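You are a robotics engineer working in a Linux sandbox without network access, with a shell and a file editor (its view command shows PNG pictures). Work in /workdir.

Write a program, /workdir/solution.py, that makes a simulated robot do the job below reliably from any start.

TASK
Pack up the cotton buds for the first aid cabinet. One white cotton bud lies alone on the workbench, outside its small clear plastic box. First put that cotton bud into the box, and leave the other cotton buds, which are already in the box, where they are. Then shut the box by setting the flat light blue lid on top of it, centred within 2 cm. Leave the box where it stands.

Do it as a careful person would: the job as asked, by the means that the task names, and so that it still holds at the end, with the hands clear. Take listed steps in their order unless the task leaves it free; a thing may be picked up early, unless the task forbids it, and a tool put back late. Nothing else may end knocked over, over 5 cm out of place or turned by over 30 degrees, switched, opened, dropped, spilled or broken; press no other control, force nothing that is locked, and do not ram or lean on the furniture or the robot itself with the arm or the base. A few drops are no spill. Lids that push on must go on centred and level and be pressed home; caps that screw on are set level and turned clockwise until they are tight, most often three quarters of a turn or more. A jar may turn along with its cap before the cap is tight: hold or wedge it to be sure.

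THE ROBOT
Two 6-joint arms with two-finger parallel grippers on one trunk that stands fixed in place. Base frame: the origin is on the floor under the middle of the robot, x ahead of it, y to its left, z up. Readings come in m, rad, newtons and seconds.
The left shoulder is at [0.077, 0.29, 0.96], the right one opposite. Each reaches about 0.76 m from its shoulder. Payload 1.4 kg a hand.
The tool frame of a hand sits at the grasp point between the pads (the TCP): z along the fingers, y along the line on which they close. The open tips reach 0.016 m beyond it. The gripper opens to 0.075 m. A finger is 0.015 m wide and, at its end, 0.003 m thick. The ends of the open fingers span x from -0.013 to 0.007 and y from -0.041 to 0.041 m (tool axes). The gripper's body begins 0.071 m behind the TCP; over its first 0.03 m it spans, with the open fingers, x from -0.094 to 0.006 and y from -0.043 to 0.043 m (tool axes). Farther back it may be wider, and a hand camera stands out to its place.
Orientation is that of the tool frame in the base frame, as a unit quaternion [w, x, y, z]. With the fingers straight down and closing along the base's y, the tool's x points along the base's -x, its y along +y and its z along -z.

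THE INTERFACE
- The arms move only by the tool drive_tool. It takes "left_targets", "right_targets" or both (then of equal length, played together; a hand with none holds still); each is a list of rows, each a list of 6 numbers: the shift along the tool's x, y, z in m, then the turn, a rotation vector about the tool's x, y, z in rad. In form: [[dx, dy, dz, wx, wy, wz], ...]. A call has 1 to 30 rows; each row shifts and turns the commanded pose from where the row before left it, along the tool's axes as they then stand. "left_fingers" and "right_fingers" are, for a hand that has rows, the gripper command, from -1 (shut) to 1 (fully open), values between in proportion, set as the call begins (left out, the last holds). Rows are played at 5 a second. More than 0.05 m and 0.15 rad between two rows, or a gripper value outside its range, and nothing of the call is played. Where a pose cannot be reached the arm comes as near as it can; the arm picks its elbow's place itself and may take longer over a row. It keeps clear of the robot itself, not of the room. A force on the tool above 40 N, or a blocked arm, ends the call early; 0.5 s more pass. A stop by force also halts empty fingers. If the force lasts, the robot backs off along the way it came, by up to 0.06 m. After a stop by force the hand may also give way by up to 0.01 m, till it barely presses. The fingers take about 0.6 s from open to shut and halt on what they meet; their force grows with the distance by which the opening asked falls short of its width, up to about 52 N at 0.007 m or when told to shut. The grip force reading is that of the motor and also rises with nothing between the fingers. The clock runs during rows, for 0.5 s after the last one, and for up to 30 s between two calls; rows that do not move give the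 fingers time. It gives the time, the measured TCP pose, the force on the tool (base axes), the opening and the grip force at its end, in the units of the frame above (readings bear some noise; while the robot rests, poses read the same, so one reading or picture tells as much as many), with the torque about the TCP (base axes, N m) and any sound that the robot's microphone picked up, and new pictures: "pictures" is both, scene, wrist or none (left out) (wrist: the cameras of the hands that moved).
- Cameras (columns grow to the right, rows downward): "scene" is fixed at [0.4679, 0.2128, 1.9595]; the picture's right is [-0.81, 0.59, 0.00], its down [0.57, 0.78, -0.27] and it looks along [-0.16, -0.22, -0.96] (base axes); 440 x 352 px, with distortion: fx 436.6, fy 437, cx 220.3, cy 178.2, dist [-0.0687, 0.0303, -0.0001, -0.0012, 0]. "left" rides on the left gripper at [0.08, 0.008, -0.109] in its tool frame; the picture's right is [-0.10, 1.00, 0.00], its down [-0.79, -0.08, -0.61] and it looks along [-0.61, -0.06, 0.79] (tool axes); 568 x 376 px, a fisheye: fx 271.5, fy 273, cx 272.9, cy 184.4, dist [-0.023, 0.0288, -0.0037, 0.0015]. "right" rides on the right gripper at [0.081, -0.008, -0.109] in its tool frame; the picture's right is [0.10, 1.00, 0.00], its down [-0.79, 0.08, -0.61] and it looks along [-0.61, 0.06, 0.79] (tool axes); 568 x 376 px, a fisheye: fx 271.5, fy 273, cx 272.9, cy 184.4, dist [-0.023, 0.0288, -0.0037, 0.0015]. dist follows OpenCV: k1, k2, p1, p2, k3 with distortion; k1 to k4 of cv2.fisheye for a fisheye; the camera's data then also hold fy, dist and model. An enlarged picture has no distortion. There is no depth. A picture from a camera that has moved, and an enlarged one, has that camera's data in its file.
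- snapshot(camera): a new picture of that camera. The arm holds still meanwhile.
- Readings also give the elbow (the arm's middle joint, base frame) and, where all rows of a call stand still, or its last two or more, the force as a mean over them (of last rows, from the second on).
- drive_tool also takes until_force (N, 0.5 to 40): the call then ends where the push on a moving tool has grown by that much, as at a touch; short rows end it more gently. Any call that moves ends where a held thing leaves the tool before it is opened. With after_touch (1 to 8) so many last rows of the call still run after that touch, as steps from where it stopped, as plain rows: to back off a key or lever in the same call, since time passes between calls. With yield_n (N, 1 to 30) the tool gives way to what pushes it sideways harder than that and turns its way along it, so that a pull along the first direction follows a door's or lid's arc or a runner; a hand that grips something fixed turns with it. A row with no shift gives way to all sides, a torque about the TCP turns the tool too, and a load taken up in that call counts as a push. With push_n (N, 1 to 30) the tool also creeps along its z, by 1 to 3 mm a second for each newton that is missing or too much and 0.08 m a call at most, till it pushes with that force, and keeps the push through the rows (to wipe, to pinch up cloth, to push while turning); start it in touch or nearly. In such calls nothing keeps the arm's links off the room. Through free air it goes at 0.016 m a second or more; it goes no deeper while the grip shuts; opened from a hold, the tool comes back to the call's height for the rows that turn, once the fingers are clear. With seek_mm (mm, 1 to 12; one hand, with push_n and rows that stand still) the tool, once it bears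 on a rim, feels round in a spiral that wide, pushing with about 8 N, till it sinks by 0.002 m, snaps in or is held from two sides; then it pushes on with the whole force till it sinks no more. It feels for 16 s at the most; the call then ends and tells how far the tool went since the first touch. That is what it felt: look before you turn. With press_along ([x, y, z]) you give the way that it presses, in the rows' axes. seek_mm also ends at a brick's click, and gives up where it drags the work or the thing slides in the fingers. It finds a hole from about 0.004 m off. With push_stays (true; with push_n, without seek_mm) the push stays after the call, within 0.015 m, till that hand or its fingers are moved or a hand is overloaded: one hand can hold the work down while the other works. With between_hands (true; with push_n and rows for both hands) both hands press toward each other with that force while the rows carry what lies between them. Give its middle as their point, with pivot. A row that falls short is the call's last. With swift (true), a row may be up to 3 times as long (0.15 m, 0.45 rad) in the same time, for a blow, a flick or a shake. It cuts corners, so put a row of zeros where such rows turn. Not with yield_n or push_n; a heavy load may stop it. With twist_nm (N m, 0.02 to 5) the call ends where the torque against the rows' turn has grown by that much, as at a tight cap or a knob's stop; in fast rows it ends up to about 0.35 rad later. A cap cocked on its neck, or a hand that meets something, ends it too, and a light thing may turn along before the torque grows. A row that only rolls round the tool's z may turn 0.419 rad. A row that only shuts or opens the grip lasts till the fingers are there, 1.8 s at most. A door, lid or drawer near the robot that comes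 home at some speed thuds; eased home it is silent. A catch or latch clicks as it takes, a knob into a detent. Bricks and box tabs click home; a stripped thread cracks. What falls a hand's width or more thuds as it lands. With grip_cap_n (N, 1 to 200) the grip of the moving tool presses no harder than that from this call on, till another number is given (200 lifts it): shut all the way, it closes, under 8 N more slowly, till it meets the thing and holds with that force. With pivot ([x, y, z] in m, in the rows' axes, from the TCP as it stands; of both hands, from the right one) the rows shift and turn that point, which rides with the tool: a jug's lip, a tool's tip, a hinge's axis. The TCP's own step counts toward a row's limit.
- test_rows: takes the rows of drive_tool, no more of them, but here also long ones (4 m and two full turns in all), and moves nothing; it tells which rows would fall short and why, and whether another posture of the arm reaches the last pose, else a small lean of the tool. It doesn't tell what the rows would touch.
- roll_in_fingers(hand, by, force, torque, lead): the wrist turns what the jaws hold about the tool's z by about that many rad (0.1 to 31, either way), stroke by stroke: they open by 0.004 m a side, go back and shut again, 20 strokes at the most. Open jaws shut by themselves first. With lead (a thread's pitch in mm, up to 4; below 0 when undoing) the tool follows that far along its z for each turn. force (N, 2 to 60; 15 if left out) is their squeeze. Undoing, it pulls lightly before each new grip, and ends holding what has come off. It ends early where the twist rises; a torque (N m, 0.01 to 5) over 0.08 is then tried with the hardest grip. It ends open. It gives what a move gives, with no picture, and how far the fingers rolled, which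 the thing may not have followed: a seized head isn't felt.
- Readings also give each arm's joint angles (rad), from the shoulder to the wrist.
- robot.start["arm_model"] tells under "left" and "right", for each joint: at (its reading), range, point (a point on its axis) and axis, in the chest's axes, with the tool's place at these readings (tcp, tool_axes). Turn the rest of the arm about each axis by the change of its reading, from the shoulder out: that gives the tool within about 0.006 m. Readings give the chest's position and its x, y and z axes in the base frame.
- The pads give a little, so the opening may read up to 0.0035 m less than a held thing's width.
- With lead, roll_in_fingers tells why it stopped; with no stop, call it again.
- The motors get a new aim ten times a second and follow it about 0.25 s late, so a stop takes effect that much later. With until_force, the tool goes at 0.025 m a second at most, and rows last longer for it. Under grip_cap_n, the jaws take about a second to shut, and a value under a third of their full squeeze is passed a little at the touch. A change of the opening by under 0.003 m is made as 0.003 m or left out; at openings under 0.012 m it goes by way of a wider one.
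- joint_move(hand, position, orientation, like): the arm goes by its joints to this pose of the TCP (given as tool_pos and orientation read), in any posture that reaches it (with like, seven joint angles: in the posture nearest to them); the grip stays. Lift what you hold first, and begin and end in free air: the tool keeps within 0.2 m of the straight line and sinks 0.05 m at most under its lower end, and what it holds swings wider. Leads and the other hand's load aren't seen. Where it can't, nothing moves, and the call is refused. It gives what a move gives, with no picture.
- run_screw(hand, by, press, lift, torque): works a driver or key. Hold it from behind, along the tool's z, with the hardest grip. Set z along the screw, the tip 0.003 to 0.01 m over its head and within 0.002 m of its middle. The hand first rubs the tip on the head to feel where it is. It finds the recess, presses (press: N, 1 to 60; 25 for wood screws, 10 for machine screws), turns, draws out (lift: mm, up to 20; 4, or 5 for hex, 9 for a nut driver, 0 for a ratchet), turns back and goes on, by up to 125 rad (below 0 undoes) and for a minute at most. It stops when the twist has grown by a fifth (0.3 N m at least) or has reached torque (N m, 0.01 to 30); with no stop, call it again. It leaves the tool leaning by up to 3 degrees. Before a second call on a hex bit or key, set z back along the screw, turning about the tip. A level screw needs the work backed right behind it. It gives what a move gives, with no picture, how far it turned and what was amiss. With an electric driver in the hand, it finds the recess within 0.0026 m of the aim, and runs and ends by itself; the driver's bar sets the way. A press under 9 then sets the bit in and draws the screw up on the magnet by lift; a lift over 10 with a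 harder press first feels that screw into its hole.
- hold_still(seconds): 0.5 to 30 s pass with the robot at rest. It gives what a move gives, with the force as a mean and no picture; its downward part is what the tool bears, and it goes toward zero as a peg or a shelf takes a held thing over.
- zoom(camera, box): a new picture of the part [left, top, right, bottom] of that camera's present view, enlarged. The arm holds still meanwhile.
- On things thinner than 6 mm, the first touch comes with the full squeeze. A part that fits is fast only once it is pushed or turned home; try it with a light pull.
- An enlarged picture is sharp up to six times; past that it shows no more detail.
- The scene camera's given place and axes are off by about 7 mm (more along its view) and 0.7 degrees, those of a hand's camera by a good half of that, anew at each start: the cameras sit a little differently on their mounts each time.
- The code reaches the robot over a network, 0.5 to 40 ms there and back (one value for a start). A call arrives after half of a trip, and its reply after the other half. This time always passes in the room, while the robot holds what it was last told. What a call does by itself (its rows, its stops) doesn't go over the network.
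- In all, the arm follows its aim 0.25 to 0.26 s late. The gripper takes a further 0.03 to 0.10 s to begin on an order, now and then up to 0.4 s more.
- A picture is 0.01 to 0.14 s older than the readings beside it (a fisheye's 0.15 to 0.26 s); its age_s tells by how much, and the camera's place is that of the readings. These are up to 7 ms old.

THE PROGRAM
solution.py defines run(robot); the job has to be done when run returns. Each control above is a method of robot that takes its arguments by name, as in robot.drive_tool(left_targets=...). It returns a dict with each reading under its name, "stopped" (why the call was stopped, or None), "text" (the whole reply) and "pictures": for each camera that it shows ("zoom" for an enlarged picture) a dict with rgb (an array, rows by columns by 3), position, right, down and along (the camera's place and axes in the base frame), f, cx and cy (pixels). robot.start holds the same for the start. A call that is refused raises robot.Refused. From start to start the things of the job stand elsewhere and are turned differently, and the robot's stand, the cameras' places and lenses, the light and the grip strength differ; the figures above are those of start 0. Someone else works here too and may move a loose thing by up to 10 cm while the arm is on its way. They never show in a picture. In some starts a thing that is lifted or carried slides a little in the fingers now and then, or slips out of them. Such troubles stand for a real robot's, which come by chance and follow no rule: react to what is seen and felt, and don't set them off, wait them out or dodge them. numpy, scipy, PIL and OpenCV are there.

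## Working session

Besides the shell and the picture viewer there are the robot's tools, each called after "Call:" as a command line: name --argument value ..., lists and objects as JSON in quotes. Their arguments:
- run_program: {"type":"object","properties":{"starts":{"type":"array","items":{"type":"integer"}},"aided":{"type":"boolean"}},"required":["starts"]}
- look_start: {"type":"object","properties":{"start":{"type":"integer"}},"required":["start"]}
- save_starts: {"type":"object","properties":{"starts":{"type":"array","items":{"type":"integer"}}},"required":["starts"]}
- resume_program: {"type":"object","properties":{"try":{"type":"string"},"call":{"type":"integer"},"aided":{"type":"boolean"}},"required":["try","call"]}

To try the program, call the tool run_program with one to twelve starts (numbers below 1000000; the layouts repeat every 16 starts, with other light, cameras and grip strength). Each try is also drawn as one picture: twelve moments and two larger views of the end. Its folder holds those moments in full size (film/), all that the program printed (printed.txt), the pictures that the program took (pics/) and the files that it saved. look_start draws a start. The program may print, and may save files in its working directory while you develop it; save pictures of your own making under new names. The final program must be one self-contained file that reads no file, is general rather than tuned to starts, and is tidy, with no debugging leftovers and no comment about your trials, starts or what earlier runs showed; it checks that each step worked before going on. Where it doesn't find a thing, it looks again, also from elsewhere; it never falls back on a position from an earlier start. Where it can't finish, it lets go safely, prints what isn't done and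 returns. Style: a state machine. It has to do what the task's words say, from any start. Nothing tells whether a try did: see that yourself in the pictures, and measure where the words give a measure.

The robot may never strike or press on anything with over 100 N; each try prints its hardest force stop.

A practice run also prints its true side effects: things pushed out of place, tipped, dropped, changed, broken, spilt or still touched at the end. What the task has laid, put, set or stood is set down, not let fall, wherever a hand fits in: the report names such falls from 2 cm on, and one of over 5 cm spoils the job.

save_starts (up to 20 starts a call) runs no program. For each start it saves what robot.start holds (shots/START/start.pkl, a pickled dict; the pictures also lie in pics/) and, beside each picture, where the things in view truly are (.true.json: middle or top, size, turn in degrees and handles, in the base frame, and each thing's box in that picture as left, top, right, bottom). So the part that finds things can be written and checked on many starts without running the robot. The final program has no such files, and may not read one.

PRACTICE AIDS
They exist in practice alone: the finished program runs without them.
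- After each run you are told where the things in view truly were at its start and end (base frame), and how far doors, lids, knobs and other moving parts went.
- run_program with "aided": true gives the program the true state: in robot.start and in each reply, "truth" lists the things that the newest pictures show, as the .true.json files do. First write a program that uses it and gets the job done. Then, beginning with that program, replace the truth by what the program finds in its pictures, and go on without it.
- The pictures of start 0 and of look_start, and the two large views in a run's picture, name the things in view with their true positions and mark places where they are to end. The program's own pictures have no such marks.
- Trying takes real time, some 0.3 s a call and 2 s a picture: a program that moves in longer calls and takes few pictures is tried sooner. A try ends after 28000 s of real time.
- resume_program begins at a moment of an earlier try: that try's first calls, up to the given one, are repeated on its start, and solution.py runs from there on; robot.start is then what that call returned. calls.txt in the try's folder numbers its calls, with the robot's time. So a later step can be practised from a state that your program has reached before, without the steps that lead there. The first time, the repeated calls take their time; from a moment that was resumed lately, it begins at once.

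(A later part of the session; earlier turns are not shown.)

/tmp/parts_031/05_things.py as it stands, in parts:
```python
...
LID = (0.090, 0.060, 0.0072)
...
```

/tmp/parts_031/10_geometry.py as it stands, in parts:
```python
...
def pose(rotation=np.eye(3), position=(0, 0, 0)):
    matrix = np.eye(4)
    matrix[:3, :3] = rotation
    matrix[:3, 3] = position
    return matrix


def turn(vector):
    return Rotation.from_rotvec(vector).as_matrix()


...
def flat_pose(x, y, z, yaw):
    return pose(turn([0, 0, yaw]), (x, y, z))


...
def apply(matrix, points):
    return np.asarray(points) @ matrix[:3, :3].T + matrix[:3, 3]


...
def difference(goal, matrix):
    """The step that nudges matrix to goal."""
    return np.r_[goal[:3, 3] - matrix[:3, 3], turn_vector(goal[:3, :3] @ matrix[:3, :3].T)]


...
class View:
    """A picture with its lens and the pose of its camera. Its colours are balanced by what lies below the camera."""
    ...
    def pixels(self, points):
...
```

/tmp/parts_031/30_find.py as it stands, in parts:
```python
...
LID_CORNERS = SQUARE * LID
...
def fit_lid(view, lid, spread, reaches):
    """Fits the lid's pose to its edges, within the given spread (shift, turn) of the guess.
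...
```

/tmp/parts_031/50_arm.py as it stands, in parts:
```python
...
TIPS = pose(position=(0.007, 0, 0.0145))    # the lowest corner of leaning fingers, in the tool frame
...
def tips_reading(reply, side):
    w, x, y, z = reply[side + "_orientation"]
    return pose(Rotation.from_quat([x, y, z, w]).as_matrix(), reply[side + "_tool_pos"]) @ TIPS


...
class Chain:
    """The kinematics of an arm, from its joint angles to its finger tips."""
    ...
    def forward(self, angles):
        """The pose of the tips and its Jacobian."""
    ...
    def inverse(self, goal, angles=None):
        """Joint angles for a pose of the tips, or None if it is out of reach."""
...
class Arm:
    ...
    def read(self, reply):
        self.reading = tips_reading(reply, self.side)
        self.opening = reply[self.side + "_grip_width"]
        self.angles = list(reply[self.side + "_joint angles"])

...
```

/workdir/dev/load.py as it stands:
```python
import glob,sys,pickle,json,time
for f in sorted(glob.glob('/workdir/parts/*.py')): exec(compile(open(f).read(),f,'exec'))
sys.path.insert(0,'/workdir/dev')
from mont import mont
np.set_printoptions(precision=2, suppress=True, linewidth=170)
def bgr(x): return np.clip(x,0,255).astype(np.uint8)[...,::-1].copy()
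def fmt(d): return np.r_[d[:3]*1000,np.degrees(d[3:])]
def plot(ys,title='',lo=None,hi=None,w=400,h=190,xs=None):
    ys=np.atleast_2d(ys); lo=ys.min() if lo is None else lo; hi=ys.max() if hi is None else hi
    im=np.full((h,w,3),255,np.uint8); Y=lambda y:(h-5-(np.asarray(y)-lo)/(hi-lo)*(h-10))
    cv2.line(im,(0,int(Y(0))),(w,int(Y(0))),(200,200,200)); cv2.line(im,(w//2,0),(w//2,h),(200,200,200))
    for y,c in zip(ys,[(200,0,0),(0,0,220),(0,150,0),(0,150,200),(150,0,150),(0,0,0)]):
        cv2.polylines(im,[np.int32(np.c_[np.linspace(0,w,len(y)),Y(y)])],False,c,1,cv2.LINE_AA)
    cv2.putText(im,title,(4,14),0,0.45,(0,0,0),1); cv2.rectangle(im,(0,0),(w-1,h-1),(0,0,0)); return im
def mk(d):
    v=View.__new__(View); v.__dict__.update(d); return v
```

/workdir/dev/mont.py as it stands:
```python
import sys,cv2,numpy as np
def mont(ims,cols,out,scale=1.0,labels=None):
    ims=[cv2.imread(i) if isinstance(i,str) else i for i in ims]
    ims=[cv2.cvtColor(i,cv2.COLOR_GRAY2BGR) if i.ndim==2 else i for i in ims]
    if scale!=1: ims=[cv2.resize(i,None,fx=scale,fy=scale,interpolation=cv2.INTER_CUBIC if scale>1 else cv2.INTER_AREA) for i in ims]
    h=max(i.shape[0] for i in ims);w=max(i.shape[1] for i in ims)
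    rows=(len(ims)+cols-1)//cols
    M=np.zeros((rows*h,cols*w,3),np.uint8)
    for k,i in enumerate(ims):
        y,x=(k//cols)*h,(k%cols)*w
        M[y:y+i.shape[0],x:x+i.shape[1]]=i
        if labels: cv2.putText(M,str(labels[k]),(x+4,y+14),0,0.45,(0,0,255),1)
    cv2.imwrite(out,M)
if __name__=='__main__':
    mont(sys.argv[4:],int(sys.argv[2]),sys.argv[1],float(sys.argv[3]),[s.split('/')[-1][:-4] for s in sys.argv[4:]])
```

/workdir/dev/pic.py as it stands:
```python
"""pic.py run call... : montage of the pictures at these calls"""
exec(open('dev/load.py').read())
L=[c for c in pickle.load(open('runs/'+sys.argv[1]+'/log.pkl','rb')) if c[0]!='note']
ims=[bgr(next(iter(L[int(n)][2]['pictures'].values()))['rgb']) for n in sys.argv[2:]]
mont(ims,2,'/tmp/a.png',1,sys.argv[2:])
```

Call:
run_program --starts '[3019,1019,3035,3051,3021,3037]' --aided true

```text
start 3019: the program ran to its end; ended at 694 s after 555 calls; force stops 0; side effects: none; picture: runs/031_start3019/film.png
truly, at the start (base frame, m): cotton bud middle [0.42, 0.1, 0.782], turned -60.0 degrees; cotton bud box middle [0.43, -0.12, 0.791], turned -90.0 degrees; cotton bud box lid middle [0.56, -0.001, 0.784], turned 0.0 degrees; cotton bud middle [0.409, -0.12, 0.784], turned -90.0 degrees; cotton bud middle [0.415, -0.122, 0.784], turned -90.0 degrees; cotton bud middle [0.421, -0.118, 0.784], turned -90.0 degrees; cotton bud middle [0.433, -0.121, 0.784], turned -90.0 degrees; cotton bud middle [0.439, -0.118, 0.784], turned -90.0 degrees; cotton bud middle [0.445, -0.122, 0.784], turned -90.0 degrees; cotton bud middle [0.451, -0.119, 0.784], turned -90.0 degrees; bandage roll middle [0.53, -0.06, 0.805]; bandage roll middle [0.54, -0.135, 0.805]; spare shelf middle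 [0.43, 0.63, 0.789], turned -89.0 degrees; lid middle [0.65, -0.08, 0.87], turned -90.0 degrees; wax tin middle [0.52, 0.3, 0.797], turned -90.0 degrees; pill bottle middle [0.65, -0.08, 0.828], turned -90.0 degrees
truly, at the end (base frame, m): cotton bud box middle [0.437, -0.135, 0.791], turned -86.0 degrees; cotton bud box lid middle [0.437, -0.135, 0.8], turned -86.0 degrees; spare shelf middle [0.43, 0.63, 0.789], turned -89.0 degrees; wax tin middle [0.52, 0.3, 0.797], turned -90.0 degrees; wax applicator middle [0.49, 0.17, 0.807], turned -90.0 degrees; cotton bud middle [0.416, -0.136, 0.784], turned -86.0 degrees; cotton bud middle [0.428, -0.133, 0.784], turned -86.0 degrees
Trouble: the right arm stopped short: out of reach
Trouble: the right arm stopped short: out of reach
Trouble: the right arm stopped short: out of reach
Trouble: the box is no longer where it was
Trouble: the right arm stopped short: out of reach
Trouble: the right arm stopped short: out of reach
Trouble: the left arm cannot reach its goal
Trouble: the box is no longer where it was
Done: the cotton bud is in the box and the lid is on.

start 1019: the program ran to its end; ended at 274 s after 293 calls; force stops 0; side effects: none; picture: runs/031_start1019/film.png
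truly, at the start (base frame, m): cotton bud middle [0.42, 0.1, 0.782], turned -60.0 degrees; cotton bud box middle [0.43, -0.12, 0.791], turned -90.0 degrees; cotton bud box lid middle [0.56, -0.001, 0.784], turned 0.0 degrees; cotton bud middle [0.409, -0.12, 0.784], turned -90.0 degrees; cotton bud middle [0.415, -0.122, 0.784], turned -90.0 degrees; cotton bud middle [0.421, -0.118, 0.784], turned -90.0 degrees; cotton bud middle [0.433, -0.121, 0.784], turned -90.0 degrees; cotton bud middle [0.439, -0.118, 0.784], turned -90.0 degrees; cotton bud middle [0.445, -0.122, 0.784], turned -90.0 degrees; cotton bud middle [0.451, -0.119, 0.784], turned -90.0 degrees; spare shelf middle [0.43, 0.63, 0.789], turned -89.0 degrees; bandage roll middle [0.54, -0.135, 0.805]; bandage roll middle [0.53, -0.06, 0.805]; wax tin middle [0.52, 0.3, 0.797], turned -90.0 degrees; lid middle [0.65, -0.08, 0.87], turned -90.0 degrees; wax applicator middle [0.49, 0.17, 0.807], turned -90.0 degrees
truly, at the end (base frame, m): cotton bud middle [0.423, -0.116, 0.784], turned -89.0 degrees; cotton bud box middle [0.427, -0.117, 0.791], turned -90.0 degrees; cotton bud box lid middle [0.427, -0.118, 0.8], turned 90.0 degrees; spare shelf middle [0.43, 0.63, 0.789], turned -89.0 degrees; wax tin middle [0.52, 0.3, 0.797], turned -90.0 degrees; wax applicator middle [0.49, 0.17, 0.807], turned -90.0 degrees; cotton bud middle [0.406, -0.117, 0.784], turned -89.0 degrees; cotton bud middle [0.412, -0.119, 0.784], turned -89.0 degrees
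Trouble: the right arm stopped short: stopped in row 10 (right hand): the held thing left the tool; the commanded pose is now the measured one
Trouble: the lid is not where it should be
Done: the cotton bud is in the box and the lid is on.

start 3035: the program ran to its end; ended at 234 s after 235 calls; force stops 0; side effects: none; picture: runs/031_start3035/film.png
truly, at the start (base frame, m): cotton bud middle [0.42, 0.1, 0.782], turned -60.0 degrees; cotton bud box middle [0.43, -0.12, 0.791], turned -90.0 degrees; cotton bud box lid middle [0.56, -0.001, 0.784], turned 0.0 degrees; cotton bud middle [0.409, -0.12, 0.784], turned -90.0 degrees; cotton bud middle [0.415, -0.122, 0.784], turned -90.0 degrees; cotton bud middle [0.421, -0.118, 0.784], turned -90.0 degrees; cotton bud middle [0.433, -0.121, 0.784], turned -90.0 degrees; cotton bud middle [0.439, -0.118, 0.784], turned -90.0 degrees; cotton bud middle [0.445, -0.122, 0.784], turned -90.0 degrees; cotton bud middle [0.451, -0.119, 0.784], turned -90.0 degrees; spare shelf middle [0.43, 0.63, 0.789], turned -89.0 degrees; bandage roll middle [0.54, -0.135, 0.805]; bandage roll middle [0.53, -0.06, 0.805]; wax tin middle [0.52, 0.3, 0.797], turned -90.0 degrees; lid middle [0.65, -0.08, 0.87], turned -90.0 degrees; wax applicator middle [0.49, 0.17, 0.807], turned -90.0 degrees
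truly, at the end (base frame, m): cotton bud middle [0.425, -0.116, 0.784], turned -89.0 degrees; cotton bud box middle [0.429, -0.117, 0.791], turned -90.0 degrees; cotton bud box lid middle [0.43, -0.118, 0.8], turned 90.0 degrees; spare shelf middle [0.43, 0.63, 0.789], turned -89.0 degrees; wax tin middle [0.52, 0.3, 0.797], turned -90.0 degrees; wax applicator middle [0.49, 0.17, 0.807], turned -90.0 degrees; cotton bud middle [0.408, -0.117, 0.784], turned -90.0 degrees; cotton bud middle [0.414, -0.119, 0.784], turned -90.0 degrees
Trouble: the cotton bud is no longer where it was
Done: the cotton bud is in the box and the lid is on.

start 3051: the program ran to its end; ended at 231 s after 229 calls; force stops 0; side effects: none; picture: runs/031_start3051/film.png
truly, at the start (base frame, m): cotton bud middle [0.42, 0.1, 0.782], turned -60.0 degrees; cotton bud box middle [0.43, -0.12, 0.791], turned -90.0 degrees; cotton bud box lid middle [0.56, -0.001, 0.784], turned 0.0 degrees; cotton bud middle [0.409, -0.12, 0.784], turned -90.0 degrees; cotton bud middle [0.415, -0.122, 0.784], turned -90.0 degrees; cotton bud middle [0.421, -0.118, 0.784], turned -90.0 degrees; cotton bud middle [0.433, -0.121, 0.784], turned -90.0 degrees; cotton bud middle [0.439, -0.118, 0.784], turned -90.0 degrees; cotton bud middle [0.445, -0.122, 0.784], turned -90.0 degrees; cotton bud middle [0.451, -0.119, 0.784], turned -90.0 degrees; bandage roll middle [0.54, -0.135, 0.805]; bandage roll middle [0.53, -0.06, 0.805]; spare shelf middle [0.43, 0.63, 0.789], turned -89.0 degrees; wax tin middle [0.52, 0.3, 0.797], turned -90.0 degrees; lid middle [0.65, -0.08, 0.87], turned -90.0 degrees; pill bottle middle [0.65, -0.08, 0.828], turned -90.0 degrees
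truly, at the end (base frame, m): cotton bud middle [0.426, -0.117, 0.784], turned -91.0 degrees; cotton bud box middle [0.429, -0.117, 0.791], turned -90.0 degrees; cotton bud box lid middle [0.43, -0.118, 0.8], turned 90.0 degrees; spare shelf middle [0.43, 0.63, 0.789], turned -89.0 degrees; wax tin middle [0.52, 0.3, 0.797], turned -90.0 degrees; wax applicator middle [0.49, 0.17, 0.807], turned -90.0 degrees; cotton bud middle [0.408, -0.117, 0.784], turned -90.0 degrees; cotton bud middle [0.414, -0.119, 0.784], turned -90.0 degrees
Trouble: the right arm stopped short: out of reach
Trouble: the right arm stopped short: out of reach
Done: the cotton bud is in the box and the lid is on.

start 3021: the program ran to its end; ended at 175 s after 200 calls; force stops 0; side effects: none; picture: runs/031_start3021/film.png
truly, at the start (base frame, m): cotton bud middle [0.42, 0.1, 0.782], turned -60.0 degrees; cotton bud box middle [0.43, -0.12, 0.791], turned -90.0 degrees; cotton bud box lid middle [0.523, 0.099, 0.784], turned 0.0 degrees; cotton bud middle [0.409, -0.12, 0.784], turned -90.0 degrees; cotton bud middle [0.415, -0.122, 0.784], turned -90.0 degrees; cotton bud middle [0.421, -0.118, 0.784], turned -90.0 degrees; cotton bud middle [0.433, -0.121, 0.784], turned -90.0 degrees; cotton bud middle [0.439, -0.118, 0.784], turned -90.0 degrees; cotton bud middle [0.445, -0.122, 0.784], turned -90.0 degrees; cotton bud middle [0.451, -0.119, 0.784], turned -90.0 degrees; bandage roll middle [0.54, -0.135, 0.805]; bandage roll middle [0.53, -0.06, 0.805]; spare shelf middle [0.43, 0.63, 0.789], turned -89.0 degrees; wax tin middle [0.52, 0.3, 0.797], turned -90.0 degrees; lid middle [0.65, -0.08, 0.87], turned -90.0 degrees; pill bottle middle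 [0.65, -0.08, 0.828], turned -90.0 degrees
truly, at the end (base frame, m): cotton bud middle [0.429, -0.121, 0.784], turned -89.0 degrees; cotton bud box middle [0.432, -0.121, 0.791], turned -91.0 degrees; cotton bud box lid middle [0.431, -0.121, 0.8], turned -91.0 degrees; spare shelf middle [0.43, 0.63, 0.789], turned -89.0 degrees; wax tin middle [0.52, 0.3, 0.797], turned -90.0 degrees; wax applicator middle [0.49, 0.17, 0.807], turned -90.0 degrees; cotton bud middle [0.411, -0.121, 0.784], turned -91.0 degrees; cotton bud middle [0.423, -0.119, 0.784], turned -91.0 degrees; cotton bud middle [0.441, -0.12, 0.784], turned -91.0 degrees
Done: the cotton bud is in the box and the lid is on.

start 3037: the program ran to its end; ended at 200 s after 208 calls; force stops 0; side effects: none; picture: runs/031_start3037/film.png
truly, at the start (base frame, m): cotton bud middle [0.42, 0.1, 0.782], turned -60.0 degrees; cotton bud box middle [0.43, -0.12, 0.791], turned -90.0 degrees; cotton bud box lid middle [0.523, 0.099, 0.784], turned 0.0 degrees; cotton bud middle [0.409, -0.12, 0.784], turned -90.0 degrees; cotton bud middle [0.415, -0.121, 0.784], turned -90.0 degrees; cotton bud middle [0.421, -0.118, 0.784], turned -90.0 degrees; cotton bud middle [0.433, -0.12, 0.784], turned -90.0 degrees; cotton bud middle [0.439, -0.118, 0.784], turned -90.0 degrees; cotton bud middle [0.445, -0.122, 0.784], turned -90.0 degrees; cotton bud middle [0.451, -0.119, 0.784], turned -90.0 degrees; wax applicator middle [0.49, 0.17, 0.807], turned -90.0 degrees; bandage roll middle [0.53, -0.06, 0.805]; bandage roll middle [0.54, -0.135, 0.805]; wax tin middle [0.52, 0.3, 0.797], turned -90.0 degrees; lid middle [0.65, -0.08, 0.87], turned -90.0 degrees; pill bottle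 middle [0.65, -0.08, 0.828], turned -90.0 degrees
truly, at the end (base frame, m): cotton bud box middle [0.432, -0.121, 0.791], turned -90.0 degrees; cotton bud box lid middle [0.432, -0.12, 0.8], turned -90.0 degrees; spare shelf middle [0.43, 0.63, 0.789], turned -89.0 degrees; wax tin middle [0.52, 0.3, 0.797], turned -90.0 degrees; wax applicator middle [0.49, 0.17, 0.807], turned -90.0 degrees; cotton bud middle [0.411, -0.121, 0.784], turned -90.0 degrees; cotton bud middle [0.423, -0.119, 0.784], turned -90.0 degrees; hinge middle [0.652, 0.526, 0.783], turned -80.0 degrees; cotton bud middle [0.441, -0.119, 0.784], turned -90.0 degrees
Done: the cotton bud is in the box and the lid is on.
```

```bash
cd /workdir; python dev/sum.py 031 | cut -c1-330; python dev/sv.py 031_start3019 100 600 'TROUBLE|  grip|  way|== (carry|hook|draw|lower|release)' | cut -c1-210
```

```text
031_start3021 200 175s S pb lb S pl c h d lo ce r S end | look>=0.69 lidmin 0.60 box []
     grip left yaw -60 -> -90 lean 35 slide 0 | grip left yaw -0 -> -90 lean 35 slide 16 | glides 17 med err [0.4 0.5 0.6]
     draws ['[-5. 4. 38.]', '[-4. 2. 31.]', '[-1. 0. 30.]', '[ 0. 0. 20.]']
031_start3037 208 199s S LA pb lb S LA pl c h d lo ce r S end | look>=0.73 lidmin 0.00 box []
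     grip left yaw -60 -> -90 lean 35 slide 0 | grip left yaw -0 -> -90 lean 35 slide 24 | glides 16 med err [0.6 0.5 0.4]
     draws ['[-4. 4. 38.]', '[-5. 2. 30.]', '[ 0. 0. 29.]', '[ 1. -1. 20.]']
031_start3051 229 231s S pb lb S pl REC S REC S pl c h d lo ce r S end | look>=0.57 lidmin 0.33 box []
     grip left yaw -60 -> -90 lean 35 slide 0 | grip right yaw -0 -> 90 lean 35 slide 24 | grip right yaw -0 -> 90 lean 35 slide 24 | glides 16 med err [0.6 0.4 0.7]
     [111 109s] STOPPED None
     [111 109s] TROUBLE the right arm stopped short: out of reach
     [112 110s] STOPPED None
     [112 110s] TROUBLE the right arm stopped short: out of reach
     draws ['[ 5. -5. 39.]', '[ 4. -4. 41.]', '[ 6. -4. 31.]', '[ 1. 0. 30.]', '[-1. 1. 21.]']
031_start3035 235 234s S pb REC S pb lb S pl c h d lo ce r S end | look>=0.58 lidmin 0.00 box []
     grip left yaw -60 -> -90 lean 35 slide 0 | grip left yaw -66 -> -90 lean 35 slide 0 | grip right yaw -0 -> 90 lean 35 slide 24 | glides 20 med err [0.5 0.6 1.1]
     [24 23s] TROUBLE the cotton bud is no longer where it was
     draws ['[ 3. -5. 38.]', '[ 4. -4. 29.]', '[ 0. 0. 30.]', '[-1. 1. 22.]']
031_start1019 293 274s S pb lb S pl c REC S pl REC S pl c h d lo ce r S end | look>=0.65 lidmin 0.00 box []
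     grip left yaw -61 -> -91 lean 35 slide 0 | grip right yaw -1 -> 89 lean 35 slide 24 | grip left yaw 6 -> -91 lean 35 slide 0 | grip right yaw -5 -> 89 lean 35 slide 0 | glides 24 med err [0.8 0.5 1. ]
     [153 145s] STOPPED stopped in row 10 (right hand): the held thing left the tool; the commanded pose is now the measured one
     [153 145s] TROUBLE the right arm stopped short: stopped in row 10 (right hand): the held thing left the tool; the commanded pose is now the measured one
     [177 173s] TROUBLE the lid is not where it should be
     draws ['[ 3. -5. 37.]', '[ 2. -5. 30.]', '[ 0. 0. 31.]', '[-1. 1. 23.]']
031_start3019 555 694s S pb lb S pl REC S REC S REC S pl c REC S pl REC S REC S pl c h d lo REC S pl c REC S pl c h d lo ce r S end | look>=0.50 lidmin 0.00 box []
     grip left yaw -60 -> -90 lean 35 slide 0 | grip right yaw -0 -> 90 lean 35 slide 24 | grip right yaw -0 -> 90 lean 35 slide 24 | grip right yaw -0 -> 90 lean 35 slide 24 | grip left yaw -0 -> -90 lean 35 slide 16 | grip left yaw 0 -> -90 lean 35 slide 16 | grip left yaw 0 -> -87 lean 35 slide 16 | glides 49 med err [0.8 0.6
     [125 142s] STOPPED None
     [125 142s] TROUBLE the right arm stopped short: out of reach
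     [126 142s] STOPPED None
     [126 142s] TROUBLE the right arm stopped short: out of reach
     [127 143s] STOPPED None
     [127 143s] TROUBLE the right arm stopped short: out of reach
     [176 198s] TROUBLE the box is no longer where it was
     [215 246s] STOPPED None
     [215 246s] TROUBLE the right arm stopped short: out of reach
     [216 247s] STOPPED None
     [216 247s] TROUBLE the right arm stopped short: out of reach
     [309 366s] TROUBLE the left arm cannot reach its goal
     [385 487s] TROUBLE the box is no longer where it was
     draws ['[-4. 3. 39.]', '[-5. 2. 32.]', '[-5. 3. 29.]', '[ 0. 0. 30.]', '[ 1. 0. 20.]']
[100 103s] grip right yaw -0 -> 90 lean 35 slide 24 cpu 1.1 
[100 103s] way [120. 120. 0. 0. 0. 0.] 
[125 142s] TROUBLE the right arm stopped short: out of reach 
[126 142s] TROUBLE the right arm stopped short: out of reach 
[127 143s] TROUBLE the right arm stopped short: out of reach 
[128 145s] way [120. 120. 0. 0. 0. 0.] 
TRUE  bud [429, -118, 787] y-91 t5;  box [430, -120, 791] y-90 t0;  lid [560, -1, 784] y0 t0
[140 150s] grip right yaw -0 -> 90 lean 35 slide 24 cpu 1.3 
[140 150s] way [120. 30. 50. 0. 0. 0.] 
[173 191s] == carry_lid 
[173 191s] way [0. 120. 0. 0.1 -0.0 -45.4] 
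[176 198s] TROUBLE the box is no longer where it was 
[177 202s] way [0. 120. 50. 0.1 -2.3 -45.6] 
[196 225s] way [120. 90. 50. 0. 0. 0.] 
TRUE  bud [429, -118, 787] y-91 t5;  box [430, -120, 791] y-90 t0;  lid [559, -1, 784] y0 t0
[208 231s] grip right yaw -0 -> 90 lean 35 slide 24 cpu 1.1 
[208 231s] way [120. 120. 0. 0. 0. 0.] 
[215 246s] TROUBLE the right arm stopped short: out of reach 
[216 247s] TROUBLE the right arm stopped short: out of reach 
[217 249s] way [120. 120. 0. 0. 0. 0.] 
TRUE  bud [429, -118, 787] y-91 t5;  box [430, -120, 791] y-90 t0;  lid [559, -1, 784] y0 t0
[229 254s] grip left yaw -0 -> -90 lean 35 slide 16 cpu 1.2 
[229 254s] way [0. 0. 0. 0. 0. 0.] 
[270 319s] == carry_lid 
[270 319s] way [-30. 120. 0. 0. 0. 0.] 
[273 333s] == hook_lid 
[300 358s] == draw_lid 
[309 366s] == lower_lid 
[309 366s] TROUBLE the left arm cannot reach its goal 
[310 367s] way [-30. 120. 50. 0. 0. 0.] 
[333 399s] way [60. -60. 0. 0. 0. 0.] 
TRUE  bud [431, -121, 787] y-91 t4;  box [432, -123, 791] y-90 t0;  lid [561, -2, 784] y0 t0
[345 404s] grip left yaw 0 -> -90 lean 35 slide 16 cpu 1.4 
[345 404s] way [-60. 90. 50. 0. 0. 0.] 
[382 472s] == carry_lid 
[382 472s] way [-30. 120. 0. 0. 0. 0.] 
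[385 487s] TROUBLE the box is no longer where it was 
[386 490s] way [-60. 120. 50. 0.5 -1.7 -44.5] 
[409 524s] way [60. -60. 0. 0. 0. 0.] 
TRUE  bud [433, -133, 787] y-88 t4;  box [434, -135, 791] y-87 t0;  lid [565, -2, 784] y1 t0
[421 529s] grip left yaw 0 -> -87 lean 35 slide 16 cpu 1.9 
[421 529s] way [60. -60. 0. 0. 0. 0.] 
[482 616s] == carry_lid 
[482 616s] way [-60. 120. 0. 0. 0. 0.] 
[485 633s] == hook_lid 
[516 659s] == draw_lid 
[525 668s] == lower_lid 
[539 682s] == release_lid 
[544 689s] way [0. 0. 0. 0. 0. 0.] 
TRUE  box [437, -135, 791] y-86 t0;  lid [437, -135, 800] y-86 t0
```

```bash
cd /workdir && cat > dev/calls.py <<'EOF'
import pickle,sys,numpy as np
L=[c for c in pickle.load(open('/workdir/runs/%s/log.pkl'%sys.argv[1],'rb')) if c[0]!='note'];s=sys.argv[2]
for n in range(int(sys.argv[3]),int(sys.argv[4])+1):
    nm,k,d=L[n]
    if s+'_tool_pos' in d: print(n,d['time'],len(k.get(s+'_targets',[])),d[s+'_tool_pos'],'F',d[s+'_wrist_force'],'e',d[s+'_joint angles'][3],'w',d[s+'_grip_width'],[l[:150] for l in d['text'].split('\n') if 'reach' in l])
EOF
python dev/calls.py 031_start3019 right 105 128; grep -E "^\[(10[4-9]|11[0-9]|12[0-5]) " runs/031_start3019/out.txt | grep -E "look|glide" | cut -c1-140; python dev/calls.py 031_start3051 right 106 112; python dev/calls.py 031_start3019 left 300 309;grep -E "^\[(27[0-9]|30[0-9]|38[0-5]) " runs/031_start3019/out.txt | grep -E "look|lid-goal|REL|white" | cut -c1-170
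```

```text
105 115.2 1 [0.5537, -0.0108, 0.8768] F [-5.5, -4.8, -0.6] e 0.916 w 0.0749 []
107 123.1 2 [0.5599, -0.0069, 0.8743] F [-6.4, -4.4, -0.1] e 0.766 w 0.0749 []
108 123.9 1 [0.56, -0.0069, 0.8744] F [-5.8, -3.8, -0.8] e 0.766 w 0.0749 []
111 124.6 1 [0.56, -0.0069, 0.8743] F [-5.5, -4.0, -0.5] e 0.766 w 0.0749 []
113 128.8 3 [0.5594, -0.0072, 0.8546] F [9.2, 6.1, 1.0] e 0.867 w 0.0749 []
114 129.6 1 [0.5593, -0.0073, 0.8543] F [4.3, 3.5, -0.7] e 0.867 w 0.0749 []
117 130.3 1 [0.5593, -0.0074, 0.8543] F [4.4, 3.8, 0.2] e 0.867 w 0.0749 []
119 135.6 4 [0.5625, -0.0077, 0.8668] F [6.9, 4.9, 2.6] e 0.705 w 0.0749 []
120 136.3 1 [0.5623, -0.0079, 0.8657] F [1.2, 1.2, 1.4] e 0.705 w 0.0749 []
123 137.1 1 [0.5623, -0.0079, 0.8656] F [1.7, 1.3, 1.0] e 0.705 w 0.0749 []
125 141.7 5 [0.5798, -0.011, 0.8225] F [3.8, 3.0, 0.8] e 0.328 w 0.0749 ['right hand out of reach, approached as far as the arm can: row 4 (row 4: the arm is stretched; short by 0.011 m and 0.035 rad)']
126 142.4 7 [0.5836, -0.0087, 0.8289] F [3.3, 2.9, -0.2] e 0.316 w 0.0749 ['right hand out of reach, approached as far as the arm can: row 1 (row 1: the arm is stretched; short by 0.004 m and 0.0 rad)']
127 143.2 6 [0.5797, -0.0112, 0.8295] F [3.0, 2.5, -2.1] e 0.358 w 0.0749 ["right hand out of reach, approached as far as the arm can: row 1 (row 1: the arm can't take that pose from this posture; short by 0.009 m and 0.0 rad)"]
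128 144.9 6 [0.5505, -0.0134, 0.8817] F [-6.5, -5.9, -3.3] e 0.646 w 0.0749 []
[106 115s]   look 0.66 off [-2.87 -1.98 -3.89  1.16 -2.18 -2.42] d [-2.87 -1.98 -3.89  1.16 -2.18 -2.42] z 80.5 w 0.0749
[112 125s]   look 0.66 off [-4.03 -1.45 -4.3   1.21 -2.3  -2.3 ] d [-1.16  0.53 -0.41  0.04 -0.13  0.12] z 77.6 w 0.0749
[118 130s]   look 0.69 off [-4.33 -0.62 -4.78  0.93 -1.88 -2.38] d [-0.3   0.83 -0.48 -0.27  0.43 -0.08] z 57.1 w 0.0749
[124 137s]   look 0.70 off [-4.43 -2.85 -0.23  1.05 -2.49 -2.47] d [-0.1  -2.24  4.55  0.12 -0.61 -0.09] z 73.0 w 0.0749
106 94.1 1 [0.5592, 0.0032, 0.8752] F [-3.5, -3.1, -0.2] e 0.778 w 0.075 []
109 94.9 1 [0.5592, 0.0033, 0.8752] F [-3.3, -2.6, 0.6] e 0.777 w 0.075 []
111 108.9 6 [0.5787, -0.0061, 0.8224] F [3.5, 2.2, -0.5] e 0.298 w 0.075 ['right hand out of reach, approached as far as the arm can: row 5 (row 5: the arm is stretched; short by 0.013 m and 0.017 rad)']
112 109.8 7 [0.5865, -0.0019, 0.8528] F [-5.2, -1.4, 1.8] e 0.295 w 0.075 ['right hand out of reach, approached as far as the arm can: row 2 (row 2: the arm is stretched; short by 0.01 m and 0.0 rad)']
301 360.8 1 [0.4215, -0.1334, 0.8317] F [-6.0, 5.3, -0.7] e 1.052 w 0.0593 []
302 361.5 1 [0.4237, -0.1351, 0.8316] F [-9.9, 10.1, 0.7] e 1.033 w 0.0593 []
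303 362.2 1 [0.4244, -0.1367, 0.8323] F [-6.9, 6.5, -0.6] e 1.016 w 0.0593 []
304 362.9 1 [0.425, -0.1374, 0.8315] F [0.6, -1.5, 0.6] e 1.021 w 0.0593 []
305 363.7 1 [0.4247, -0.1375, 0.8312] F [-3.0, 3.8, 0.7] e 1.021 w 0.0593 []
306 364.4 1 [0.4256, -0.1379, 0.8321] F [-9.6, 10.2, -0.4] e 1.005 w 0.0593 []
307 365.1 1 [0.4262, -0.1387, 0.8319] F [-4.8, 5.3, 0.6] e 0.998 w 0.0593 []
308 365.8 1 [0.4262, -0.1387, 0.8319] F [-5.8, 4.9, -1.5] e 0.998 w 0.0593 []
[270 319s]   look 0.61 off [-1.84 -7.16 -5.12  3.42 -0.79 -1.95] d [-0.18  0.16 -1.11  0.14  0.67 -0.05] z 41.2 w 0.0593
[270 319s]   lid-goal [-118.    130.86   22.59    1.33   -0.93   89.79]
[273 333s]   look 0.71 off [ 2.89 -7.05 -8.81  1.85 -3.08 -1.43] d [ 4.73  0.11 -3.69 -1.57 -2.29  0.53] z 44.1 w 0.0593
[273 333s]   lid-goal [  2.02   3.61  20.51   2.38 -10.35   1.25]
[273 333s]   REL lid me [ 3.62 -2.01 40.11] true [ 4.  2. 40.] bias [-0.38 -4.01  0.11] tilt 12 box [0.43, -0.12, 0.791] -90.0 0
[300 358s]   look 0.64 off [ 2.4  -7.24 -7.1   2.44 -2.85 -1.74] d [-0.32 -0.56  0.06  0.43  0.05  0.11] z 31.7 w 0.0593
[300 358s]   lid-goal [-4.   -4.73 10.07  8.64 -5.26 -0.  ]
[300 358s]   REL lid me [-4.74  3.99 29.67] true [-4.  3. 30.] bias [-0.74  0.99 -0.33] tilt 10 box [0.43, -0.12, 0.791] -90.0 0
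[309 366s]   look 0.73 off [ 0.83 -8.6  -7.63  2.33 -2.97 -1.96] d [-1.57 -1.36 -0.52 -0.11 -0.12 -0.21] z 31.9 w 0.0593
[309 366s]   lid-goal [ 1.91 -0.31 10.11  8.55 -5.73 -0.38]
[309 366s]   REL lid me [-0.31 -1.92 29.71] true [-1.  0. 30.] bias [ 0.69 -1.92 -0.29] tilt 10 box [0.431, -0.123, 0.791] -90.0 0
[382 472s]   look 0.62 off [-2.23 -7.06 -5.09  3.51 -0.86 -2.13] d [ 0.29  1.   -0.94  0.19  0.37  0.16] z 37.9 w 0.0593
[382 472s]   lid-goal [-121.32  130.65   20.35   -0.08    0.41   90.13]
[385 487s]   look 0.73 off [ 2.8  -7.26 -8.6   2.19 -3.1  -1.38] d [ 5.03 -0.19 -3.51 -1.32 -2.25  0.75] z 42.4 w 0.0593
[385 487s]   lid-goal [ -1.25   7.98  16.87   2.25 -17.05   0.76]
[385 487s]   REL lid me [ 7.98  1.28 36.47] true [ 6. 12. 37.] bias [  1.98 -10.72  -0.53] tilt 17 box [0.434, -0.135, 0.791] -87.0 0
```

```bash
cd /workdir && python dev/pic.py 031_start3019 172 176 381 385
```

```text
Traceback (most recent call last):
  File "/workdir/dev/pic.py", line 4, in <module>
    ims=[bgr(next(iter(L[int(n)][2]['pictures'].values()))['rgb']) for n in sys.argv[2:]]
             ~~~~^^^^^^^^^^^^^^^^^^^^^^^^^^^^^^^^^^^^^^^^^
StopIteration
```

View /tmp/a.png

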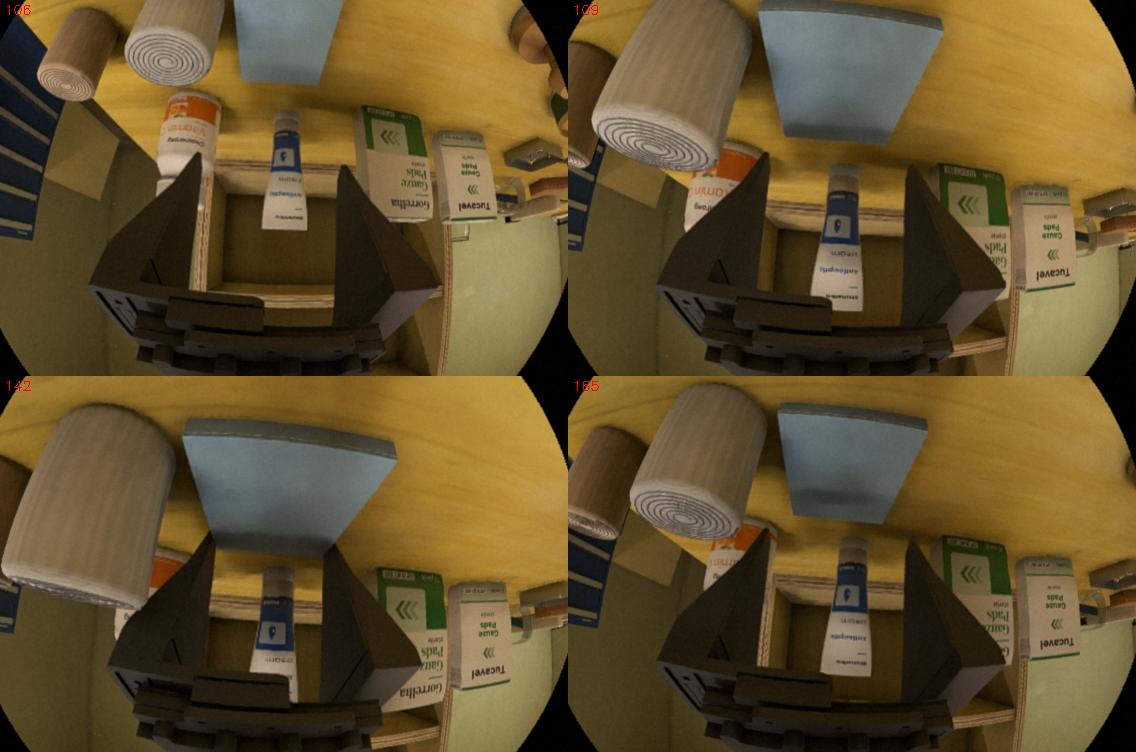

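```bash
cd /workdir && grep -B1 -A5 "== carry_lid" runs/031_start3019/out.txt | grep -E "lid-goal|look|stands" | cut -c1-150; python dev/calls.py 031_start3019 left 379 385;  python dev/calls.py 031_start3019 left 267 273; python dev/pic.py 031_start3019 176 273 382 385; for r in runs/02[67]* runs/03*; do grep -A6 "== carry_lid" $r/out.txt | grep "lid-goal" | head -3 | awk -v r=$r '{gsub(/[\[\]]/," ");printf "%s %s %s | ", substr(r,15), $(NF-2), $(NF-1)}'; done
```

```text
[173 191s]   lid-goal [ 117.7  -131.13   23.18   -0.16   -0.37  -90.81]
[176 198s]   look 0.69 off [-4.41 -6.03 -3.5  -1.49 -0.87 -1.96] d [ 1.43 -2.4  -2.04 -2.55  1.29  0.41] z 34.5 w 0.0593
[176 198s]   lid-goal [-1.48  2.34 18.51  1.84  3.14  0.53]
[270 319s]   lid-goal [-118.    130.86   22.59    1.33   -0.93   89.79]
[273 333s]   look 0.71 off [ 2.89 -7.05 -8.81  1.85 -3.08 -1.43] d [ 4.73  0.11 -3.69 -1.57 -2.29  0.53] z 44.1 w 0.0593
[273 333s]   lid-goal [  2.02   3.61  20.51   2.38 -10.35   1.25]
[382 472s]   lid-goal [-121.32  130.65   20.35   -0.08    0.41   90.13]
[385 487s]   look 0.73 off [ 2.8  -7.26 -8.6   2.19 -3.1  -1.38] d [ 5.03 -0.19 -3.51 -1.32 -2.25  0.75] z 42.4 w 0.0593
[385 487s]   lid-goal [ -1.25   7.98  16.87   2.25 -17.05   0.76]
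[482 616s]   lid-goal [-123.69  141.09   24.08    0.2    -0.42   87.15]
[485 633s]   look 0.70 off [ 2.62 -7.05 -8.93  2.1  -3.05 -1.51] d [ 4.72  0.27 -3.82 -1.27 -1.7   0.64] z 41.9 w 0.0593
[485 633s]   lid-goal [-0.08  7.29 21.68  1.91 -4.03  1.19]
379 470.6 2 [0.5769, -0.0011, 0.8222] F [-0.4, 0.1, -2.7] e 0.784 w 0.0593 []
380 471.6 2 [0.5771, -0.0016, 0.8354] F [0.3, 0.7, -2.3] e 0.74 w 0.0593 []
381 472.3 1 [0.5771, -0.0016, 0.8354] F [-0.8, -0.4, -2.3] e 0.74 w 0.0593 []
383 486.0 19 [0.4358, -0.1361, 0.843] F [-6.0, 6.2, 0.5] e 1.009 w 0.0593 []
384 486.8 1 [0.4358, -0.1362, 0.8432] F [-5.5, 6.0, 0.7] e 1.009 w 0.0593 []
267 316.9 2 [0.575, -0.0005, 0.8214] F [-3.4, 2.8, -3.1] e 0.836 w 0.0598 []
268 317.9 2 [0.5779, -0.001, 0.8393] F [8.3, -5.3, -0.8] e 0.785 w 0.0593 []
269 318.7 1 [0.5771, -0.0018, 0.8387] F [2.1, -0.5, -0.8] e 0.784 w 0.0593 []
271 332.4 19 [0.4297, -0.1336, 0.845] F [-5.9, 5.3, -0.1] e 1.019 w 0.0593 []
272 333.1 1 [0.4297, -0.1336, 0.8451] F [-5.1, 4.7, -0.2] e 1.019 w 0.0593 []
1016 2.91 -1.7 | 1017 1.1 -0.01 | 1021 2.66 -3.29 | 1022 1.17 -0.62 | 3008 2.44 -1.09 | 3011 1.37 0.55 | 1021 2.54 -4.12 | 3009 0.04 0.89 | 3010 1.44 0.36 | 3012 -0.68 2.32 | 3013 -0.25 0.01 | 3014 1.96 -0.96 | 3014 2.04 -0.81 | 3015 0.4 -0.11 | 3019 1.86 0.39 | 3019 1.21 5.45 | 3009 -0.29 0.69 | 3012 -0.56 2.46 | 3014 1.39 -0.69 | 3015 0.97 -0.21 | 1019 1.34 1.93 | 3019 1.84 3.14 | 3019 2.38 -10.35 | 3019 2.25 -17.05 | 3021 2.91 -1.44 | 3035 1.36 3.24 | 3037 2.31 -1.32 | 3051 0.68 2.75 | 
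```

View /tmp/a.png

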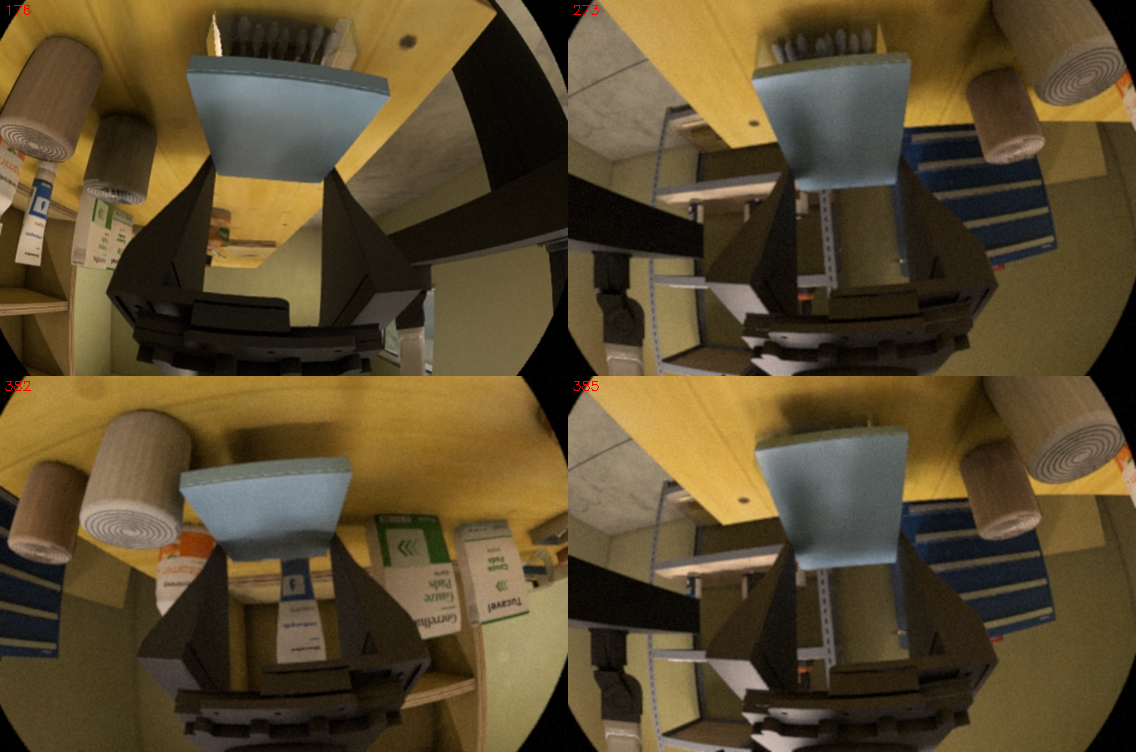

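```bash
cd /workdir && cat > dev/t60.py <<'EOF'
exec(open('dev/load.py').read())
L=[c for c in pickle.load(open('/workdir/runs/%s/log.pkl'%sys.argv[1],'rb')) if c[0]!='note'];s=sys.argv[2]
c=Chain(L[0][2],s);cmd=None
for n,(nm,k,d) in enumerate(L[:int(sys.argv[4])+1]):
    if nm=='joint_move' and k['hand']==s:
        w,x,y,z=k['orientation'];cmd=pose(Rotation.from_quat([x,y,z,w]).as_matrix(),k['position'])
    if nm=='drive_tool' and s+'_targets' in k and cmd is not None:
        es=[]
        for r in k[s+'_targets']:
            cmd=cmd@pose(turn(r[3:]),r[:3]);a=c.inverse(cmd@TIPS);es.append(None if a is None else round(a[2],2))
        if n>=int(sys.argv[3]): print(n,'cmd-read',fmt(difference(cmd@TIPS,tips_reading(d,s))),'e',[float(e) if e else e for e in es[-6:]],'read',d[s+'_joint angles'][3],'model-read',fmt(difference(c.forward(np.delete(d[s+'_joint angles'],2))[0],tips_reading(d,s)))[:3])
        if 'out of reach' in d['text']: cmd=tips_reading(d,s)@np.linalg.inv(TIPS);print([l for l in d['text'].split('\n') if 'reach' in l or 'command' in l])
EOF
python dev/t60.py 031_start3019 right 100 126; python dev/t60.py 031_start3051 right 104 111
```

```text
101 cmd-read [ 1.98  1.43 -2.17  0.07 -0.45 -0.43] e [1.0, 1.01, 1.0, 0.97, 0.91, 0.91] read 0.916 model-read [-0.48 -0.33 -0.25]
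102 cmd-read [ 1.88  1.39 -2.37 -0.04 -0.45 -0.46] e [0.91] read 0.916 model-read [-0.41 -0.26  0.66]
105 cmd-read [ 1.88  1.39 -2.37 -0.04 -0.45 -0.46] e [0.91] read 0.916 model-read [-0.41 -0.26  0.66]
107 cmd-read [-1.12 -0.28 -5.93 -0.08  0.53  0.27] e [0.77, 0.77] read 0.766 model-read [ 0.09 -0.31 -0.05]
108 cmd-read [-1.22 -0.28 -6.03 -0.08  0.53  0.27] e [0.77] read 0.766 model-read [-0.01 -0.31 -0.15]
111 cmd-read [-1.22 -0.28 -5.93 -0.08  0.53  0.27] e [0.77] read 0.766 model-read [-0.01 -0.31 -0.05]
113 cmd-read [ 0.87 -0.75  4.21  0.39 -0.39  0.17] e [0.83, 0.88, 0.88] read 0.867 model-read [-0.37 -0.02 -0.19]
114 cmd-read [ 0.97 -0.65  4.51  0.39 -0.39  0.17] e [0.88] read 0.867 model-read [-0.09 -0.23  0.15]
117 cmd-read [ 0.97 -0.55  4.51  0.39 -0.39  0.17] e [0.88] read 0.867 model-read [-0.09 -0.13  0.15]
119 cmd-read [-2.42 -0.7  -7.58 -0.65  0.84 -0.41] e [0.84, 0.78, 0.69, 0.69] read 0.705 model-read [-0.59  0.32 -0.29]
120 cmd-read [-2.19 -0.47 -6.47 -0.54  0.72 -0.37] e [0.69] read 0.705 model-read [-0.45  0.49  0.25]
123 cmd-read [-2.19 -0.47 -6.37 -0.54  0.72 -0.37] e [0.69] read 0.705 model-read [-0.45  0.49  0.35]
125 cmd-read [10.62  4.9  -4.42  0.85  0.02  2.09] e [0.61, 0.5, None, None, None] read 0.328 model-read [ 0.2  -0.59  0.03]
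['right hand out of reach, approached as far as the arm can: row 4 (row 4: the arm is stretched; short by 0.011 m and 0.035 rad)']
126 cmd-read [-29.08  -1.76  53.83  -0.73   1.05   0.03] e [None, None, 0.37, 0.46, 0.52, 0.52] read 0.316 model-read [-0.29  0.11 -0.27]
['right hand out of reach, approached as far as the arm can: row 1 (row 1: the arm is stretched; short by 0.004 m and 0.0 rad)']
105 cmd-read [ 0.52  0.63 -5.8  -0.43 -0.19 -0.18] e [0.87, 0.91, 0.91, 0.87, 0.78, 0.78] read 0.778 model-read [-0.02  0.04 -0.12]
106 cmd-read [ 0.62  0.73 -5.6  -0.43 -0.19 -0.18] e [0.78] read 0.778 model-read [-0.32 -0.13 -0.1 ]
109 cmd-read [ 0.62  0.63 -5.6  -0.43 -0.19 -0.18] e [0.78] read 0.777 model-read [0.27 0.17 0.42]
111 cmd-read [12.38 -0.42 -4.28  0.38 -0.06  0.56] e [0.71, 0.62, 0.49, None, None, None] read 0.298 model-read [ 0.44 -0.29 -0.25]
['right hand out of reach, approached as far as the arm can: row 5 (row 5: the arm is stretched; short by 0.013 m and 0.017 rad)']
```

```bash
cd /workdir && grep -E "^\[(9[0-9]|10[0-9]|11[0-9]|12[0-5]) " runs/031_start3019/out.txt | grep -E "  lid |tips" | cut -c1-150; grep -E "^\[(9[0-9]|10[0-9]|11[0-1]) " runs/031_start3051/out.txt | grep -E "  lid |tips|look" | cut -c1-150; grep -h "  lid \[" runs/031_start{1019,3035,3037}/out.txt | grep -E " 0\.  +[ \]]| 0\.[0-2]" | grep -E "\[[^][]*0\.( |[0-2])[^][]*\]$" | cut -c1-150;  python dev/pic.py 031_start3019 124 118
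```

```text
[92 103s]   lid [559.04  -9.39 783.71   0.     0.    -0.21] d [-0.96 -2.39 -7.15  0.    0.   -0.21] [1. 1. 1. 1.]
[104 114s]   tips None
[110 124s]   tips None
[116 130s]   tips None
[122 136s]   tips [-1.02  3.17 -3.04 -0.   -0.   -0.  ]
[124 137s]   lid [563.41  -9.44 783.08  -0.02   2.58  -0.07] d [ 4.37 -0.05 -0.64 -0.01  2.58  0.14] [1.   1.   0.77 1.  ]
[95 82s]   lid [563.35   4.03 778.9   -0.    -0.    -0.4 ] d [-0.65  2.03 -7.16 -0.   -0.   -0.4 ] [1.  1.  0.9 1. ]
[108 94s]   tips [-1.77  1.8   1.99  0.   -0.    0.  ]
[110 95s]   look 0.59 off [-0.82 10.43 -5.    1.39 -2.18 -3.2 ] d [-0.82 10.43 -5.    1.39 -2.18 -3.2 ] z 82.6 w 0.075
[110 95s]   lid [567.71   3.68 778.45  -0.02   2.84  -0.53] d [ 4.36 -0.35 -0.45 -0.01  2.84 -0.12] [1.   0.33 1.   1.  ]
[117 106s]   lid [563.89  -1.97 794.36  -0.11  -0.1   -1.  ] d [ 0.4  -0.44 -0.36 -0.11 -0.1   0.05] [0.87 0.   0.83 1.  ]
[131 147s]   lid [565.95   0.96 784.62   0.12   0.38  -0.24] d [ 0.4  -0.58  0.15  0.12  0.38 -0.11] [0.9  0.   0.87 1.  ]
[116 118s]   lid [511.15 101.03 806.6   -0.21   0.35  -0.31] d [ 0.33  0.43  0.03 -0.21  0.35 -0.16] [0.9 0.  1.  1. ]
```

View /tmp/a.png

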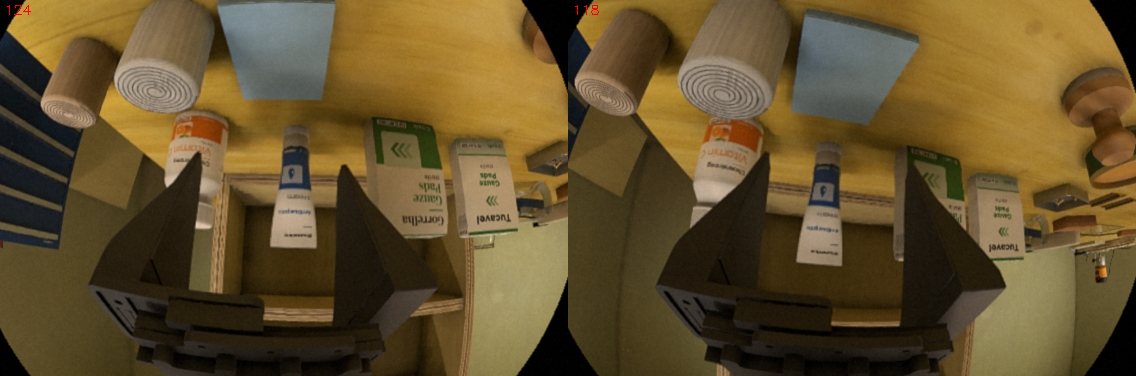

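```bash
cd /workdir && cat > dev/t61.py <<'EOF'
exec(open('dev/load.py').read())
def view_at(run,call):
    n=-1
    for nm,k,d in pickle.load(open('runs/'+run+'/log.pkl','rb')):
        if nm!='note': n+=1;last=d
        if n==call and nm=='note' and k['tag']=='view':
            v=View(next(iter(last['pictures'].values())),d[1]);v.pose=d[0];return v
def show(v,lids,box,s=4):
    x0,y0,x1,y1=box;im=cv2.resize(bgr(v.rgb[y0:y1,x0:x1]*1.3),None,fx=s,fy=s,interpolation=cv2.INTER_CUBIC)
    for lid,c in zip(lids,[(0,255,0),(0,0,255)]):
        for dz in (0,LID[2]):
            pts=np.concatenate([np.linspace(LID_CORNERS[i],LID_CORNERS[(i+1)%4],20) for i in range(4)])-(0,0,dz)
            for p in (v.pixels(apply(lid,pts))-(x0,y0)+.5)*s: cv2.circle(im,tuple(np.int32(p)),2 if dz==0 else 1,c,-1)
    return im
if __name__=='__main__':
  ims=[]
  for run,call,g in (('031_start3019',124,flat_pose(.55904,-.00939,.78371,-.0037)),('031_start3051',110,flat_pose(.56335,.00403,.7789,-.007))):
    v=view_at(run,call);lid,sides=fit_lid(v,g,(.005,)*3+(.05,)*3,(12,6,3));print(fmt(difference(lid,g)),sides)
    ims.append(show(v,[g,lid],(200,0,350,115)))
  mont(ims,2,'/tmp/a.png')
EOF
python dev/t61.py
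```

```text
[ 4.37 -0.05 -0.63 -0.05  2.58  0.13] [1.  1.  0.8 1. ]
[ 4.35 -0.35 -0.45  0.02  2.86 -0.09] [1.   0.33 1.   1.  ]
```

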